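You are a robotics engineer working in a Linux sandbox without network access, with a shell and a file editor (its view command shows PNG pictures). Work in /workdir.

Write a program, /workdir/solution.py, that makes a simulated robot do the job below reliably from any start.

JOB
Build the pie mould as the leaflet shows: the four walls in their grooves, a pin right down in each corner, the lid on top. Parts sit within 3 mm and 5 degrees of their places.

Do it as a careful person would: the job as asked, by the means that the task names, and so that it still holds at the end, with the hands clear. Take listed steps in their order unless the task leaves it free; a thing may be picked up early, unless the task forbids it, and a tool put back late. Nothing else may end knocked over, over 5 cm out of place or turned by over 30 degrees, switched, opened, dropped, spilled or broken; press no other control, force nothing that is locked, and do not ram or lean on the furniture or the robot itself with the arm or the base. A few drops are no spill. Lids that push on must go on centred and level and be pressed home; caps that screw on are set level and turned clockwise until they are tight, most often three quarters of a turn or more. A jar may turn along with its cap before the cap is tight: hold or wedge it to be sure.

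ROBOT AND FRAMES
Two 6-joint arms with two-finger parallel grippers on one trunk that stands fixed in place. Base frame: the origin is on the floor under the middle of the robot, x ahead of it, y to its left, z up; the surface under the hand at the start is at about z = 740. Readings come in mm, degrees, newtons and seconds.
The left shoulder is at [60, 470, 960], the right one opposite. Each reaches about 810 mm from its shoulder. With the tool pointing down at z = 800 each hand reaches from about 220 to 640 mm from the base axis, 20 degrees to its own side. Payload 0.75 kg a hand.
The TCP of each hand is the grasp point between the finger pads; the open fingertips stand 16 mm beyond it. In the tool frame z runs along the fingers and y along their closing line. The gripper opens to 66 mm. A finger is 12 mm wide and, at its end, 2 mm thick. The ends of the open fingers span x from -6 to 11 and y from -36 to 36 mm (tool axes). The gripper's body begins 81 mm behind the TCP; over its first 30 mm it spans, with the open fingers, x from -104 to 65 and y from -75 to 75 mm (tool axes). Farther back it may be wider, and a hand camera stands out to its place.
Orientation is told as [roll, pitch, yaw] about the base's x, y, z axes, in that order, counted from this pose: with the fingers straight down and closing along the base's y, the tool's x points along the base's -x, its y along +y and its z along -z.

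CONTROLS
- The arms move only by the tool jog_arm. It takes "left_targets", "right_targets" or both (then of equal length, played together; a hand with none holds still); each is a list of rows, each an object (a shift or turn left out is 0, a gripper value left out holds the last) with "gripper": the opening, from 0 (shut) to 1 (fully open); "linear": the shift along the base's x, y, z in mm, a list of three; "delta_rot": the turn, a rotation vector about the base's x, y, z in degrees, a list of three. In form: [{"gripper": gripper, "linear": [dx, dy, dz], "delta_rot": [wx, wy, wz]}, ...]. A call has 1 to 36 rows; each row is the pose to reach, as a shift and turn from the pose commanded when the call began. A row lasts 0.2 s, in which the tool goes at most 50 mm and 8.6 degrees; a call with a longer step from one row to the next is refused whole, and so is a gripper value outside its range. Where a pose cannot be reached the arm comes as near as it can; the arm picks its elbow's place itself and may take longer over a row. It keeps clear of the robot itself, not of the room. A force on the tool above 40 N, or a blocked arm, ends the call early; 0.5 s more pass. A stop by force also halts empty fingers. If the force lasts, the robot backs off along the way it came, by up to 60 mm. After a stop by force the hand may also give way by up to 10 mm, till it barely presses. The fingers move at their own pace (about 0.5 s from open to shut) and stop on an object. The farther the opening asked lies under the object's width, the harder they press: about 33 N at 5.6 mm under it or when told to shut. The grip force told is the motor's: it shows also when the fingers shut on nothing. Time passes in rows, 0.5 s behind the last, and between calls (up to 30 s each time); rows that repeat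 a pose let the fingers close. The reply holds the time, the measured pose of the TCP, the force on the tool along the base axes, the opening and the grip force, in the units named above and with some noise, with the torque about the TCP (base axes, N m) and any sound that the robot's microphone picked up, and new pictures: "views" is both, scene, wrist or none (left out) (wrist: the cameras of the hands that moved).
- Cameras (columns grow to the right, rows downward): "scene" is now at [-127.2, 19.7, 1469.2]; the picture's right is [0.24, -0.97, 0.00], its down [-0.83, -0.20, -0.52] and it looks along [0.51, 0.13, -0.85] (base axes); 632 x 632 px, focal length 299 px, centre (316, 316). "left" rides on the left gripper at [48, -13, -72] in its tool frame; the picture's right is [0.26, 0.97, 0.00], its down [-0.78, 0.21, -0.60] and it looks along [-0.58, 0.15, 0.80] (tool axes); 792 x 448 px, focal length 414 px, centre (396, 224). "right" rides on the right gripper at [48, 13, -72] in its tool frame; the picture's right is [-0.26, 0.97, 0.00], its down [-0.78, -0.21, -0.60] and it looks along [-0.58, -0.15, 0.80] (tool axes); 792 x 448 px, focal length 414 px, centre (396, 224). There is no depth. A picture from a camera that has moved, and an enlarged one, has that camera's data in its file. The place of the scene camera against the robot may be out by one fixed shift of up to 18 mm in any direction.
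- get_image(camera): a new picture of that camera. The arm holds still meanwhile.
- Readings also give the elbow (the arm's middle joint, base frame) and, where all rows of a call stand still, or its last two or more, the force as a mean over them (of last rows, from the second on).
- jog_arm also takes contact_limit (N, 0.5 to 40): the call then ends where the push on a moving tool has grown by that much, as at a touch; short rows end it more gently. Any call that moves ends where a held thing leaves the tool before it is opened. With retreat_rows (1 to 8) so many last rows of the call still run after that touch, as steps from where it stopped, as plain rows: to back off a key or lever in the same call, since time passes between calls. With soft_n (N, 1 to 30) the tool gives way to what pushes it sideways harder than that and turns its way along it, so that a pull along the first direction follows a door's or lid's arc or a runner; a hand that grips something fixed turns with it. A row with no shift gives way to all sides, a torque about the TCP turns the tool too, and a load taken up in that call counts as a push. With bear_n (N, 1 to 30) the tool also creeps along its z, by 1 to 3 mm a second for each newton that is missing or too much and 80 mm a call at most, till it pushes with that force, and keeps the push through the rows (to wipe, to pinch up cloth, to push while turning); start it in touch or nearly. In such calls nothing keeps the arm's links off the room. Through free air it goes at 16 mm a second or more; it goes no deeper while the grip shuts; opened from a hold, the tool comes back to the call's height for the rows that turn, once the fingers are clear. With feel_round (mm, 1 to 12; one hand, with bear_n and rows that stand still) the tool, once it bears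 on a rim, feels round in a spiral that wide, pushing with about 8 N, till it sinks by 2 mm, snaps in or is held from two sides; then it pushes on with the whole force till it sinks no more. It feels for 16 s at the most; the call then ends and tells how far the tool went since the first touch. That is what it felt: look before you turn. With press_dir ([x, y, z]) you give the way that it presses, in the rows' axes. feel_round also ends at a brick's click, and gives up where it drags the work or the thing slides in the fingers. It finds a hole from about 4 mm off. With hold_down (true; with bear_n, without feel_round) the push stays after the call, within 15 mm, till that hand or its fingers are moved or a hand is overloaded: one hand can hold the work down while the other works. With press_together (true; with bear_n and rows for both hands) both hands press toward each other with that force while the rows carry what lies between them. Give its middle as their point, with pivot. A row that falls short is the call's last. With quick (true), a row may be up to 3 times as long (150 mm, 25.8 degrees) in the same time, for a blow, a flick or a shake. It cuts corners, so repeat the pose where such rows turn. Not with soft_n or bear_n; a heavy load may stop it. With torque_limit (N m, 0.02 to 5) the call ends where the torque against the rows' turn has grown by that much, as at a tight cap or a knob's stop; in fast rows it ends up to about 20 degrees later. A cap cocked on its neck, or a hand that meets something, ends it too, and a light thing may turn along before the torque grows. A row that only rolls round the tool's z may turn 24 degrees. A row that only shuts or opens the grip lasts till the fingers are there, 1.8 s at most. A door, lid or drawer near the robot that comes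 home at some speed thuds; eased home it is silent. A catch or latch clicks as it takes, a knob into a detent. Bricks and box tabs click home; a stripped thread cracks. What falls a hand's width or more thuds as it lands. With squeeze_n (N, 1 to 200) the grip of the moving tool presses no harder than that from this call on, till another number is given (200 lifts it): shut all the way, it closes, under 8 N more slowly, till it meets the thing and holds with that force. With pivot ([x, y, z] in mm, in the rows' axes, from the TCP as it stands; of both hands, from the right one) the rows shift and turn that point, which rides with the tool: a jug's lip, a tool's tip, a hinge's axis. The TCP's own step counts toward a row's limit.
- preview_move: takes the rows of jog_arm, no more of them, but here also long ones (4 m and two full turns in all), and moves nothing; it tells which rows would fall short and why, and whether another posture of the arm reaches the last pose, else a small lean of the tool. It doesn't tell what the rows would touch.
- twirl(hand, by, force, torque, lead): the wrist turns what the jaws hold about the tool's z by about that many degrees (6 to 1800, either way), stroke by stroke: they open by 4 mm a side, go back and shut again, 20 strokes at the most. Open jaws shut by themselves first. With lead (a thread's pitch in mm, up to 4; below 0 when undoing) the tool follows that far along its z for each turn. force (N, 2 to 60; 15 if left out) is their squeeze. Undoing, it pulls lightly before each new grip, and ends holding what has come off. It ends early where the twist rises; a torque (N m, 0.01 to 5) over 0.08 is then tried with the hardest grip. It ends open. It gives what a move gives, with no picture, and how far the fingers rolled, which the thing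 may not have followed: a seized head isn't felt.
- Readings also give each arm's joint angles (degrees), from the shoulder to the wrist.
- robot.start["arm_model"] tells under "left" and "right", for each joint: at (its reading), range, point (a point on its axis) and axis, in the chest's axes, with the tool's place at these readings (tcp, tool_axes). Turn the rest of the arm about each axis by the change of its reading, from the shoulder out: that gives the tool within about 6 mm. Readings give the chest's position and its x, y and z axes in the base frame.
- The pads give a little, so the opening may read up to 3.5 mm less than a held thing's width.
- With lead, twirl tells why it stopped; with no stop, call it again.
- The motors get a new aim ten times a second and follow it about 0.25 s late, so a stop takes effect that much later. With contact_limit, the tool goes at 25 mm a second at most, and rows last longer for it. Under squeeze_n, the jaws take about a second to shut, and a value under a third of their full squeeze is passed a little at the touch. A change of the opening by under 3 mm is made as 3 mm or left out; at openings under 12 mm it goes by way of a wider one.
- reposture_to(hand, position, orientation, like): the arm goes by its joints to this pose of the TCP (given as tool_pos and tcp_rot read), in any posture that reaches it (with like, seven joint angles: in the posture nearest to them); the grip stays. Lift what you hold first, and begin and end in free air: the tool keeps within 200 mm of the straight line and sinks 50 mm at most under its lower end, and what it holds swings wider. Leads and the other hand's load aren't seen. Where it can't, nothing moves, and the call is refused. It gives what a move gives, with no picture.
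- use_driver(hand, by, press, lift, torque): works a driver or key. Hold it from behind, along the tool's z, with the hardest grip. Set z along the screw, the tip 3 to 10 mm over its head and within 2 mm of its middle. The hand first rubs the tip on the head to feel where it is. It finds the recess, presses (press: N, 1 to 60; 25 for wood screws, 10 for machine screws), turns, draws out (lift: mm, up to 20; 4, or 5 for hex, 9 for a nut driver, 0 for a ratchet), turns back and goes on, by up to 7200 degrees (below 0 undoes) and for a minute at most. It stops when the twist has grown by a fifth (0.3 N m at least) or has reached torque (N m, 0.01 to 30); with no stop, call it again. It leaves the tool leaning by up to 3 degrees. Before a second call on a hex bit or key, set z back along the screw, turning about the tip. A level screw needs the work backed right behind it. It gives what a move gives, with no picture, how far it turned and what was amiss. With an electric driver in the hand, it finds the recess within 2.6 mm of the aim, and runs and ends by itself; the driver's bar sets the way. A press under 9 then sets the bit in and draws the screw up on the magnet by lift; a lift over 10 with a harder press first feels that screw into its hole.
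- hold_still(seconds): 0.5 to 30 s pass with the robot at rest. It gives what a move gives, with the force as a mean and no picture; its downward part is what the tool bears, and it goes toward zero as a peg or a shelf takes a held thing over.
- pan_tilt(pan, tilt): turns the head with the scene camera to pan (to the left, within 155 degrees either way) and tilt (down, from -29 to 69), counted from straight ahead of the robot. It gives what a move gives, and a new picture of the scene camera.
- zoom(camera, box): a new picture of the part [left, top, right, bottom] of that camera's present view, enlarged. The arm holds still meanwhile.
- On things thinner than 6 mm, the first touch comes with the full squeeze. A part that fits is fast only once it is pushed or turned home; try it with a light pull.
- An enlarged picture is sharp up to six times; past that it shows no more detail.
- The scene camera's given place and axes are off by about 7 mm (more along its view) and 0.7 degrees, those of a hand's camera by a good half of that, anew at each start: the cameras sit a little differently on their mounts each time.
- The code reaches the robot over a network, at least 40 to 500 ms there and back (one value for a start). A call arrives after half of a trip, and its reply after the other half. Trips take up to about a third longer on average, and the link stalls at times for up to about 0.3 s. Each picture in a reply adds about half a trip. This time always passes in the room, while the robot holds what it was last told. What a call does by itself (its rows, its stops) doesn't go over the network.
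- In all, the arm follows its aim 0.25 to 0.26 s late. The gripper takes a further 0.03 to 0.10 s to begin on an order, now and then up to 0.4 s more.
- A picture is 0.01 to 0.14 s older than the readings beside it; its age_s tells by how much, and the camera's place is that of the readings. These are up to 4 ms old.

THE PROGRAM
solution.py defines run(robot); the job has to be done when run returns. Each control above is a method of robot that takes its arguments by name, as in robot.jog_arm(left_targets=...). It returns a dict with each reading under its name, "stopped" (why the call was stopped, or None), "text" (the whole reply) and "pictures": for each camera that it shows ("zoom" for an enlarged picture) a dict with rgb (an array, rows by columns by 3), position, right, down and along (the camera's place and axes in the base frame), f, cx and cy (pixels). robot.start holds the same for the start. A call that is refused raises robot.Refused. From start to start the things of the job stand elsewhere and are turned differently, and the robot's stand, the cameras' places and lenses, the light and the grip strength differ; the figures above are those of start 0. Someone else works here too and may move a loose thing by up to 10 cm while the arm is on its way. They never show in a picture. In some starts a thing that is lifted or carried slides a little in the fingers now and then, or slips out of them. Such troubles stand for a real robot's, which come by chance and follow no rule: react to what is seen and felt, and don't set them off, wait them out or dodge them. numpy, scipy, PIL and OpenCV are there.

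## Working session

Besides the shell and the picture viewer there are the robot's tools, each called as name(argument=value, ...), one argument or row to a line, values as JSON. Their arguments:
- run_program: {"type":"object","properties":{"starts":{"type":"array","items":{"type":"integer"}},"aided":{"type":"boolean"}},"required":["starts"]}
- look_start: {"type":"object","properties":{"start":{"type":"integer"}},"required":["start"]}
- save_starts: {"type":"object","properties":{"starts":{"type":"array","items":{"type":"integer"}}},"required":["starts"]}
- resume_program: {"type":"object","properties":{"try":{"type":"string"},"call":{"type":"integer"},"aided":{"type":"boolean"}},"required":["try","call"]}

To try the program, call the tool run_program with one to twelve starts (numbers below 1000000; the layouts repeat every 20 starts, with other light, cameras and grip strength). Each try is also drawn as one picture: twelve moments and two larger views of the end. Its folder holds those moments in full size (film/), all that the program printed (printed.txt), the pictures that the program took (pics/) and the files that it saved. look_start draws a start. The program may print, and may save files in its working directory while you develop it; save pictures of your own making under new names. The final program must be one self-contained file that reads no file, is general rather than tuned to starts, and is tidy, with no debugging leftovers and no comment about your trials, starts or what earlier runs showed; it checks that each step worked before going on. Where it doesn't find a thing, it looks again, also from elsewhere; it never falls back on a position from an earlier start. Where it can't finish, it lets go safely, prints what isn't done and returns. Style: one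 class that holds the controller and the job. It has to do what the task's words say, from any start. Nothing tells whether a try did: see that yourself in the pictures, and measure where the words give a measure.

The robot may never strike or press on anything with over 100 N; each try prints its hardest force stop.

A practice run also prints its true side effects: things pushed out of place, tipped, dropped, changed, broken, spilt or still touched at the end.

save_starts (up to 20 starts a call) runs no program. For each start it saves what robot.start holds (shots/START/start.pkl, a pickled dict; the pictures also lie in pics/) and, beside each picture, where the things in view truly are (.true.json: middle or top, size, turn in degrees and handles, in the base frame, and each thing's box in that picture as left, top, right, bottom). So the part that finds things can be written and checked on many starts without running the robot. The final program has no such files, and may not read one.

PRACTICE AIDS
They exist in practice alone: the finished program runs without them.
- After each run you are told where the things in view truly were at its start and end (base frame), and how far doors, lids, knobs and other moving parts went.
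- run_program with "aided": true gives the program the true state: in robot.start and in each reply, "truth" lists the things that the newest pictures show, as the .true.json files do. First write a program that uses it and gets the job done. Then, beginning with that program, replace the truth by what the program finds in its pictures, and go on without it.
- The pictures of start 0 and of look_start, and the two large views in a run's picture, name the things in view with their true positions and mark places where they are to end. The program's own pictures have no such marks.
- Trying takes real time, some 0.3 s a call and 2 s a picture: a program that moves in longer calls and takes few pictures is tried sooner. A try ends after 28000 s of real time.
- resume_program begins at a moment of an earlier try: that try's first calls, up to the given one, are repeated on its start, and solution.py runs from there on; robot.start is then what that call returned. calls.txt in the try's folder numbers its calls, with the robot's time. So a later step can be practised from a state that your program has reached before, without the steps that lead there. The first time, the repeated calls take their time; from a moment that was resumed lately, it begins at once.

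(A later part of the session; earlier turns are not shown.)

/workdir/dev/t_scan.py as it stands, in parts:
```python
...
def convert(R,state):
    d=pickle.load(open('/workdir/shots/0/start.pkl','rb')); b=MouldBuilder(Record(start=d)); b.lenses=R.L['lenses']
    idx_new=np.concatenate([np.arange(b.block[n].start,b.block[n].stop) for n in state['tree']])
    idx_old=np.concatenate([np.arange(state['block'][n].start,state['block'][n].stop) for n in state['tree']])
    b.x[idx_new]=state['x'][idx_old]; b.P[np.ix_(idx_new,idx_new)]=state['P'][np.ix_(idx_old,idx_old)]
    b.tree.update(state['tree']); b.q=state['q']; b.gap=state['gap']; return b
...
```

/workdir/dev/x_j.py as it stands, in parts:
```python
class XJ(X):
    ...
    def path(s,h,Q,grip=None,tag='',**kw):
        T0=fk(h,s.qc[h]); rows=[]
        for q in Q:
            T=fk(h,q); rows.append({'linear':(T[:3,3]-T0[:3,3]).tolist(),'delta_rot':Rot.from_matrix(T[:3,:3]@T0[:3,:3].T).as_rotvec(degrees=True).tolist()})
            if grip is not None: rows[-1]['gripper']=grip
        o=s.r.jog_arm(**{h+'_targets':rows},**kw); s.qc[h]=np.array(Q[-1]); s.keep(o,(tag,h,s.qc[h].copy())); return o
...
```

View /tmp/last.png

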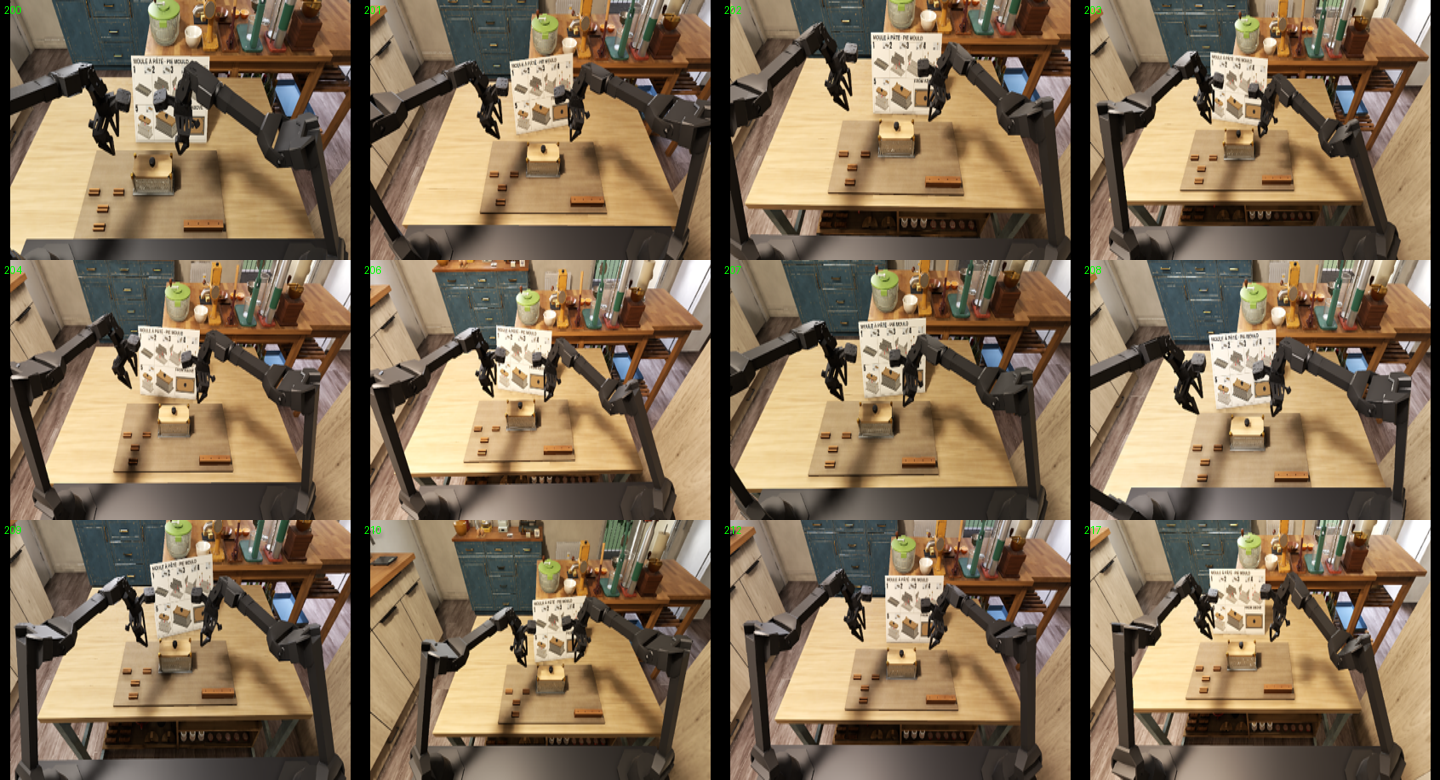

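run_program(
  starts=[205,211,213,214,215,216,218,219],
)

```text
start 205: the program ran to its end; ended at 654 s after 355 calls; force stops 0; side effects: none; picture: runs/025_start205/film.png
truly, at the start (base frame, mm): long mould wall middle [295.0, 265.0, 788.0], turned -90.0 degrees; short mould wall middle [415.0, 325.0, 788.0], turned -90.0 degrees; long mould wall middle [355.0, 265.0, 788.0], turned -90.0 degrees; short mould wall middle [415.0, 203.0, 788.0], turned -90.0 degrees; corner pin middle [294.0, -140.0, 792.0], turned -90.0 degrees; corner pin middle [294.0, -185.0, 792.0], turned -90.0 degrees; corner pin middle [294.0, -231.0, 792.0], turned -90.0 degrees; corner pin middle [294.0, -275.0, 792.0], turned -90.0 degrees; wooden mould lid middle [390.0, -205.0, 773.0], turned -90.0 degrees; mould board middle [430.0, 30.0, 761.0], turned -90.0 degrees; mould base middle [460.0, 30.0, 759.0], turned -90.0 degrees
truly, at the end (base frame, mm): long mould wall middle [420.0, 30.0, 792.0], turned -90.0 degrees; short mould wall middle [461.0, 120.0, 792.0], turned 0.0 degrees; long mould wall middle [500.0, 30.0, 792.0], turned -90.0 degrees; short mould wall middle [460.0, -60.0, 792.0], turned 0.0 degrees; corner pin middle [501.0, 119.0, 804.0], turned -134.0 degrees; corner pin middle [421.0, 121.0, 804.0], turned 120.0 degrees; corner pin middle [501.0, -60.0, 804.0], turned -180.0 degrees; corner pin middle [420.0, -60.0, 804.0], turned -149.0 degrees; wooden mould lid middle [460.0, 29.0, 842.0], turned 90.0 degrees; mould base middle [460.0, 30.0, 759.0], turned -90.0 degrees; mould board middle [430.0, 30.0, 761.0], turned -90.0 degrees; leaflet middle [754.0, -16.0, 873.0], turned -96.0 degrees
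The mould is built.

start 211: the program ran to its end; ended at 915 s after 406 calls; force stops 0; side effects: none; picture: runs/025_start211/film.png
truly, at the start (base frame, mm): long mould wall middle [345.0, 265.0, 788.0], turned -90.0 degrees; short mould wall middle [465.0, 325.0, 788.0], turned -90.0 degrees; long mould wall middle [405.0, 265.0, 788.0], turned -90.0 degrees; short mould wall middle [465.0, 203.0, 788.0], turned -90.0 degrees; corner pin middle [344.0, -140.0, 792.0], turned -90.0 degrees; corner pin middle [344.0, -185.0, 792.0], turned -90.0 degrees; corner pin middle [344.0, -231.0, 792.0], turned -90.0 degrees; corner pin middle [344.0, -275.0, 792.0], turned -90.0 degrees; wooden mould lid middle [440.0, -205.0, 773.0], turned -90.0 degrees; mould board middle [480.0, 30.0, 761.0], turned -90.0 degrees; mould base middle [510.0, 30.0, 759.0], turned -90.0 degrees
truly, at the end (base frame, mm): long mould wall middle [470.0, 30.0, 792.0], turned 90.0 degrees; short mould wall middle [510.0, 120.0, 792.0], turned 180.0 degrees; long mould wall middle [550.0, 30.0, 792.0], turned -90.0 degrees; short mould wall middle [510.0, -60.0, 792.0], turned 180.0 degrees; corner pin middle [550.0, 119.0, 804.0], turned -120.0 degrees; corner pin middle [471.0, 120.0, 804.0], turned 16.0 degrees; corner pin middle [550.0, -61.0, 804.0], turned 75.0 degrees; corner pin middle [470.0, -60.0, 804.0], turned 60.0 degrees; wooden mould lid middle [510.0, 30.0, 842.0], turned -90.0 degrees; mould base middle [510.0, 30.0, 759.0], turned -90.0 degrees; mould board middle [480.0, 30.0, 761.0], turned -90.0 degrees; leaflet middle [812.0, 23.0, 873.0], turned -96.0 degrees
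The mould is built.

start 213: the program ran to its end; ended at 1014 s after 421 calls; force stops 0; side effects: none; picture: runs/025_start213/film.png
truly, at the start (base frame, mm): long mould wall middle [295.0, 215.0, 788.0], turned -90.0 degrees; short mould wall middle [415.0, 275.0, 788.0], turned -90.0 degrees; long mould wall middle [355.0, 215.0, 788.0], turned -90.0 degrees; short mould wall middle [415.0, 153.0, 788.0], turned -90.0 degrees; corner pin middle [294.0, -190.0, 792.0], turned -90.0 degrees; corner pin middle [294.0, -235.0, 792.0], turned -90.0 degrees; corner pin middle [294.0, -281.0, 792.0], turned -90.0 degrees; corner pin middle [294.0, -325.0, 792.0], turned -90.0 degrees; wooden mould lid middle [390.0, -255.0, 773.0], turned -90.0 degrees; mould board middle [430.0, -20.0, 761.0], turned -90.0 degrees; mould base middle [460.0, -20.0, 759.0], turned -90.0 degrees
truly, at the end (base frame, mm): long mould wall middle [420.0, -20.0, 792.0], turned 90.0 degrees; short mould wall middle [461.0, 70.0, 792.0], turned 0.0 degrees; long mould wall middle [500.0, -21.0, 792.0], turned -90.0 degrees; short mould wall middle [461.0, -110.0, 792.0], turned 179.0 degrees; corner pin middle [501.0, 70.0, 804.0], turned -118.0 degrees; corner pin middle [421.0, 70.0, 804.0], turned -1.0 degrees; corner pin middle [501.0, -111.0, 804.0], turned 60.0 degrees; corner pin middle [421.0, -110.0, 804.0], turned -60.0 degrees; wooden mould lid middle [460.0, -20.0, 842.0], turned -90.0 degrees; mould base middle [460.0, -20.0, 759.0], turned -90.0 degrees; mould board middle [430.0, -20.0, 761.0], turned -90.0 degrees; leaflet middle [766.0, -22.0, 873.0], turned -88.0 degrees
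The mould is built.

start 214: the program ran to its end; ended at 912 s after 369 calls; force stops 0; side effects: none; picture: runs/025_start214/film.png
truly, at the start (base frame, mm): long mould wall middle [395.0, 265.0, 788.0], turned -90.0 degrees; short mould wall middle [515.0, 325.0, 788.0], turned -90.0 degrees; long mould wall middle [455.0, 265.0, 788.0], turned -90.0 degrees; short mould wall middle [515.0, 203.0, 788.0], turned -90.0 degrees; corner pin middle [394.0, -140.0, 792.0], turned -90.0 degrees; corner pin middle [394.0, -185.0, 792.0], turned -90.0 degrees; corner pin middle [394.0, -231.0, 792.0], turned -90.0 degrees; corner pin middle [394.0, -275.0, 792.0], turned -90.0 degrees; wooden mould lid middle [490.0, -205.0, 773.0], turned -90.0 degrees; mould board middle [530.0, 30.0, 761.0], turned -90.0 degrees; mould base middle [560.0, 30.0, 759.0], turned -90.0 degrees
truly, at the end (base frame, mm): long mould wall middle [520.0, 30.0, 792.0], turned 90.0 degrees; short mould wall middle [560.0, 120.0, 792.0], turned 0.0 degrees; long mould wall middle [600.0, 30.0, 792.0], turned -90.0 degrees; short mould wall middle [561.0, -60.0, 792.0], turned -180.0 degrees; corner pin middle [599.0, 120.0, 804.0], turned -103.0 degrees; corner pin middle [519.0, 120.0, 804.0], turned -14.0 degrees; corner pin middle [601.0, -60.0, 804.0], turned 60.0 degrees; corner pin middle [520.0, -61.0, 804.0], turned 162.0 degrees; wooden mould lid middle [560.0, 30.0, 842.0], turned -90.0 degrees; mould base middle [560.0, 30.0, 759.0], turned -90.0 degrees; mould board middle [530.0, 30.0, 761.0], turned -90.0 degrees; leaflet middle [869.0, 7.0, 873.0], turned -100.0 degrees
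The mould is built.

start 215: the program ran to its end; ended at 830 s after 384 calls; force stops 0; side effects: none; picture: runs/025_start215/film.png
truly, at the start (base frame, mm): long mould wall middle [395.0, 215.0, 788.0], turned -90.0 degrees; short mould wall middle [515.0, 275.0, 788.0], turned -90.0 degrees; long mould wall middle [455.0, 215.0, 788.0], turned -90.0 degrees; short mould wall middle [515.0, 153.0, 788.0], turned -90.0 degrees; corner pin middle [394.0, -190.0, 792.0], turned -90.0 degrees; corner pin middle [394.0, -235.0, 792.0], turned -90.0 degrees; corner pin middle [394.0, -281.0, 792.0], turned -90.0 degrees; corner pin middle [394.0, -325.0, 792.0], turned -90.0 degrees; wooden mould lid middle [490.0, -255.0, 773.0], turned -90.0 degrees; mould board middle [530.0, -20.0, 761.0], turned -90.0 degrees; mould base middle [560.0, -20.0, 759.0], turned -90.0 degrees
truly, at the end (base frame, mm): long mould wall middle [520.0, -21.0, 792.0], turned 90.0 degrees; short mould wall middle [560.0, 70.0, 792.0], turned 0.0 degrees; long mould wall middle [600.0, -21.0, 792.0], turned -90.0 degrees; short mould wall middle [560.0, -110.0, 792.0], turned -180.0 degrees; corner pin middle [600.0, 70.0, 804.0], turned -88.0 degrees; corner pin middle [520.0, 69.0, 804.0], turned -49.0 degrees; corner pin middle [600.0, -110.0, 804.0], turned 60.0 degrees; corner pin middle [520.0, -111.0, 804.0], turned -90.0 degrees; wooden mould lid middle [560.0, -20.0, 842.0], turned 90.0 degrees; mould base middle [560.0, -20.0, 759.0], turned -90.0 degrees; mould board middle [530.0, -20.0, 761.0], turned -90.0 degrees; leaflet middle [820.0, -60.0, 873.0], turned -90.0 degrees
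The mould is built.

start 216: the program ran to its end; ended at 841 s after 391 calls; force stops 0; side effects: none; picture: runs/025_start216/film.png
truly, at the start (base frame, mm): long mould wall middle [345.0, 215.0, 788.0], turned -90.0 degrees; short mould wall middle [465.0, 275.0, 788.0], turned -90.0 degrees; long mould wall middle [405.0, 215.0, 788.0], turned -90.0 degrees; short mould wall middle [465.0, 153.0, 788.0], turned -90.0 degrees; corner pin middle [344.0, -190.0, 792.0], turned -90.0 degrees; corner pin middle [344.0, -235.0, 792.0], turned -90.0 degrees; corner pin middle [344.0, -281.0, 792.0], turned -90.0 degrees; corner pin middle [344.0, -325.0, 792.0], turned -90.0 degrees; wooden mould lid middle [440.0, -255.0, 773.0], turned -90.0 degrees; mould board middle [480.0, -20.0, 761.0], turned -90.0 degrees; mould base middle [510.0, -20.0, 759.0], turned -90.0 degrees
truly, at the end (base frame, mm): long mould wall middle [470.0, -21.0, 792.0], turned -90.0 degrees; short mould wall middle [510.0, 69.0, 792.0], turned 180.0 degrees; long mould wall middle [550.0, -21.0, 792.0], turned -90.0 degrees; short mould wall middle [510.0, -111.0, 792.0], turned 180.0 degrees; corner pin middle [550.0, 69.0, 804.0], turned -105.0 degrees; corner pin middle [470.0, 70.0, 804.0], turned -15.0 degrees; corner pin middle [551.0, -111.0, 804.0], turned 105.0 degrees; corner pin middle [470.0, -110.0, 804.0], turned 120.0 degrees; wooden mould lid middle [509.0, -21.0, 842.0], turned 90.0 degrees; mould base middle [510.0, -20.0, 759.0], turned -90.0 degrees; mould board middle [480.0, -20.0, 761.0], turned -90.0 degrees; leaflet middle [794.0, -28.0, 873.0], turned -96.0 degrees
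Setback: the far left pin or the base is not where it was.
The mould is built.

start 218: the program ran to its end; ended at 781 s after 408 calls; force stops 0; side effects: none; picture: runs/025_start218/film.png
truly, at the start (base frame, mm): long mould wall middle [445.0, 365.0, 788.0], turned -90.0 degrees; short mould wall middle [565.0, 425.0, 788.0], turned -90.0 degrees; long mould wall middle [505.0, 365.0, 788.0], turned -90.0 degrees; short mould wall middle [565.0, 303.0, 788.0], turned -90.0 degrees; corner pin middle [444.0, -40.0, 792.0], turned -90.0 degrees; corner pin middle [444.0, -86.0, 792.0], turned -90.0 degrees; corner pin middle [444.0, -131.0, 792.0], turned -90.0 degrees; corner pin middle [444.0, -175.0, 792.0], turned -90.0 degrees; wooden mould lid middle [540.0, -105.0, 773.0], turned -90.0 degrees; mould board middle [580.0, 130.0, 761.0], turned -90.0 degrees; mould base middle [610.0, 130.0, 759.0], turned -90.0 degrees
truly, at the end (base frame, mm): long mould wall middle [570.0, 130.0, 792.0], turned 90.0 degrees; short mould wall middle [611.0, 220.0, 792.0], turned 180.0 degrees; long mould wall middle [650.0, 130.0, 792.0], turned -90.0 degrees; short mould wall middle [611.0, 40.0, 792.0], turned 0.0 degrees; corner pin middle [651.0, 220.0, 804.0], turned -59.0 degrees; corner pin middle [571.0, 220.0, 804.0], turned -59.0 degrees; corner pin middle [651.0, 40.0, 804.0], turned -75.0 degrees; corner pin middle [571.0, 40.0, 804.0], turned -30.0 degrees; wooden mould lid middle [609.0, 130.0, 842.0], turned -90.0 degrees; mould base middle [610.0, 130.0, 759.0], turned -90.0 degrees; mould board middle [580.0, 130.0, 761.0], turned -90.0 degrees; leaflet middle [924.0, 90.0, 873.0], turned -98.0 degrees
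The mould is built.

start 219: the program ran to its end; ended at 770 s after 385 calls; force stops 0; side effects: none; picture: runs/025_start219/film.png
truly, at the start (base frame, mm): long mould wall middle [345.0, 265.0, 788.0], turned -90.0 degrees; short mould wall middle [465.0, 325.0, 788.0], turned -90.0 degrees; long mould wall middle [405.0, 265.0, 788.0], turned -90.0 degrees; short mould wall middle [465.0, 203.0, 788.0], turned -90.0 degrees; corner pin middle [344.0, -185.0, 792.0], turned -90.0 degrees; corner pin middle [344.0, -231.0, 792.0], turned -90.0 degrees; corner pin middle [344.0, -275.0, 792.0], turned -90.0 degrees; wooden mould lid middle [440.0, -205.0, 773.0], turned -90.0 degrees; mould board middle [480.0, 30.0, 761.0], turned -90.0 degrees; mould base middle [510.0, 30.0, 759.0], turned -90.0 degrees
truly, at the end (base frame, mm): long mould wall middle [470.0, 29.0, 792.0], turned 90.0 degrees; short mould wall middle [510.0, 119.0, 792.0], turned -180.0 degrees; long mould wall middle [550.0, 29.0, 792.0], turned -90.0 degrees; short mould wall middle [510.0, -60.0, 792.0], turned -180.0 degrees; corner pin middle [550.0, 120.0, 804.0], turned -72.0 degrees; corner pin middle [470.0, 119.0, 804.0], turned -14.0 degrees; corner pin middle [550.0, -60.0, 804.0], turned 105.0 degrees; corner pin middle [470.0, -61.0, 804.0], turned 60.0 degrees; wooden mould lid middle [510.0, 29.0, 842.0], turned -90.0 degrees; mould base middle [510.0, 30.0, 759.0], turned -90.0 degrees; mould board middle [480.0, 30.0, 761.0], turned -90.0 degrees; leaflet middle [801.0, -86.0, 873.0], turned -82.0 degrees
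The mould is built.
```

```bash
cd /workdir; sed -n '28,46p;314,332p' runs/024_start210/calls.txt | tr '\n' ';'; echo; python3 - <<'E'
from PIL import Image, ImageDraw
import glob,os
def pics(run):
    calls=[l.split() for l in open(run+'/calls.txt') if l.strip()]
    shots=[int(c[0]) for c in calls if c[-1] in ('zoom','get_image','pan_tilt')]
    files=[f for f in sorted(glob.glob(run+'/pics/*.png')) if not os.path.basename(f).startswith('000_')]
    return list(zip(shots,files))
P=pics('/workdir/runs/024_start210'); S=Image.new('RGB',(1500,600))
for r,n in enumerate((37,322)):
    sel=[p for p in P if p[0]<n][-1:]+[p for p in P if p[0]>n][:2]
    for c,(k,f) in enumerate(sel):
        im=Image.open(f).convert('RGB'); im.thumbnail((500,300)); ImageDraw.Draw(im).text((4,4),f'call {k}',fill=(0,255,0)); S.paste(im,(500*c,300*r))
S.save('/tmp/slips.png')
E
```

```text
28 104.3 s jog_arm;29 104.5 s zoom;30 104.9 s get_image;31 105.4 s zoom;32 108.2 s jog_arm;33 110.9 s jog_arm;34 114.0 s jog_arm;35 115.7 s jog_arm;36 118.1 s jog_arm;37 119.0 s reposture_to;38 119.9 s jog_arm;39 120.8 s jog_arm;40 124.0 s jog_arm;41 126.8 s jog_arm;42 134.7 s jog_arm;43 136.4 s jog_arm;44 140.6 s jog_arm;45 140.8 s zoom;46 141.1 s get_image;314 673.5 s zoom;315 673.8 s get_image;316 674.3 s zoom;317 676.5 s jog_arm;318 679.3 s jog_arm;319 682.2 s jog_arm;320 683.9 s jog_arm;321 685.9 s jog_arm;322 686.8 s reposture_to;323 687.8 s jog_arm;324 688.6 s jog_arm;325 691.7 s jog_arm;326 694.6 s jog_arm;327 701.3 s jog_arm;328 703.0 s jog_arm;329 703.2 s zoom;330 703.5 s get_image;331 713.7 s jog_arm;332 720.1 s jog_arm;
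```

View /tmp/slips.png

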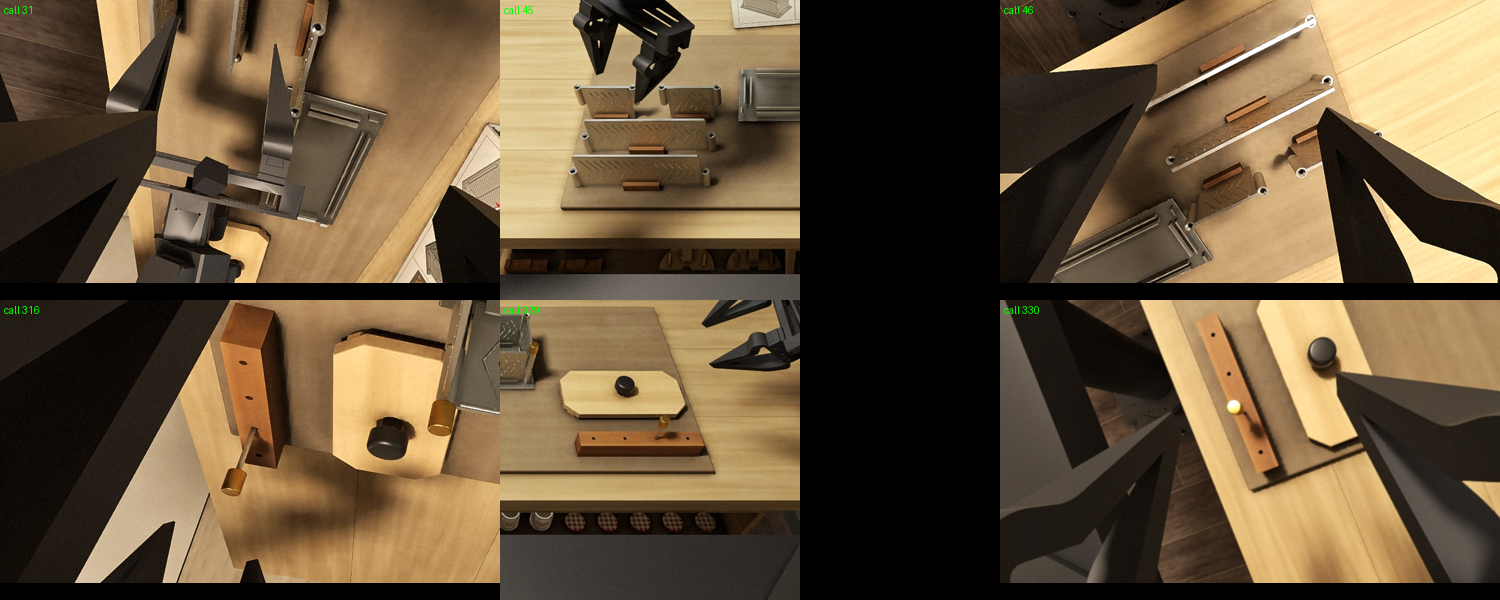

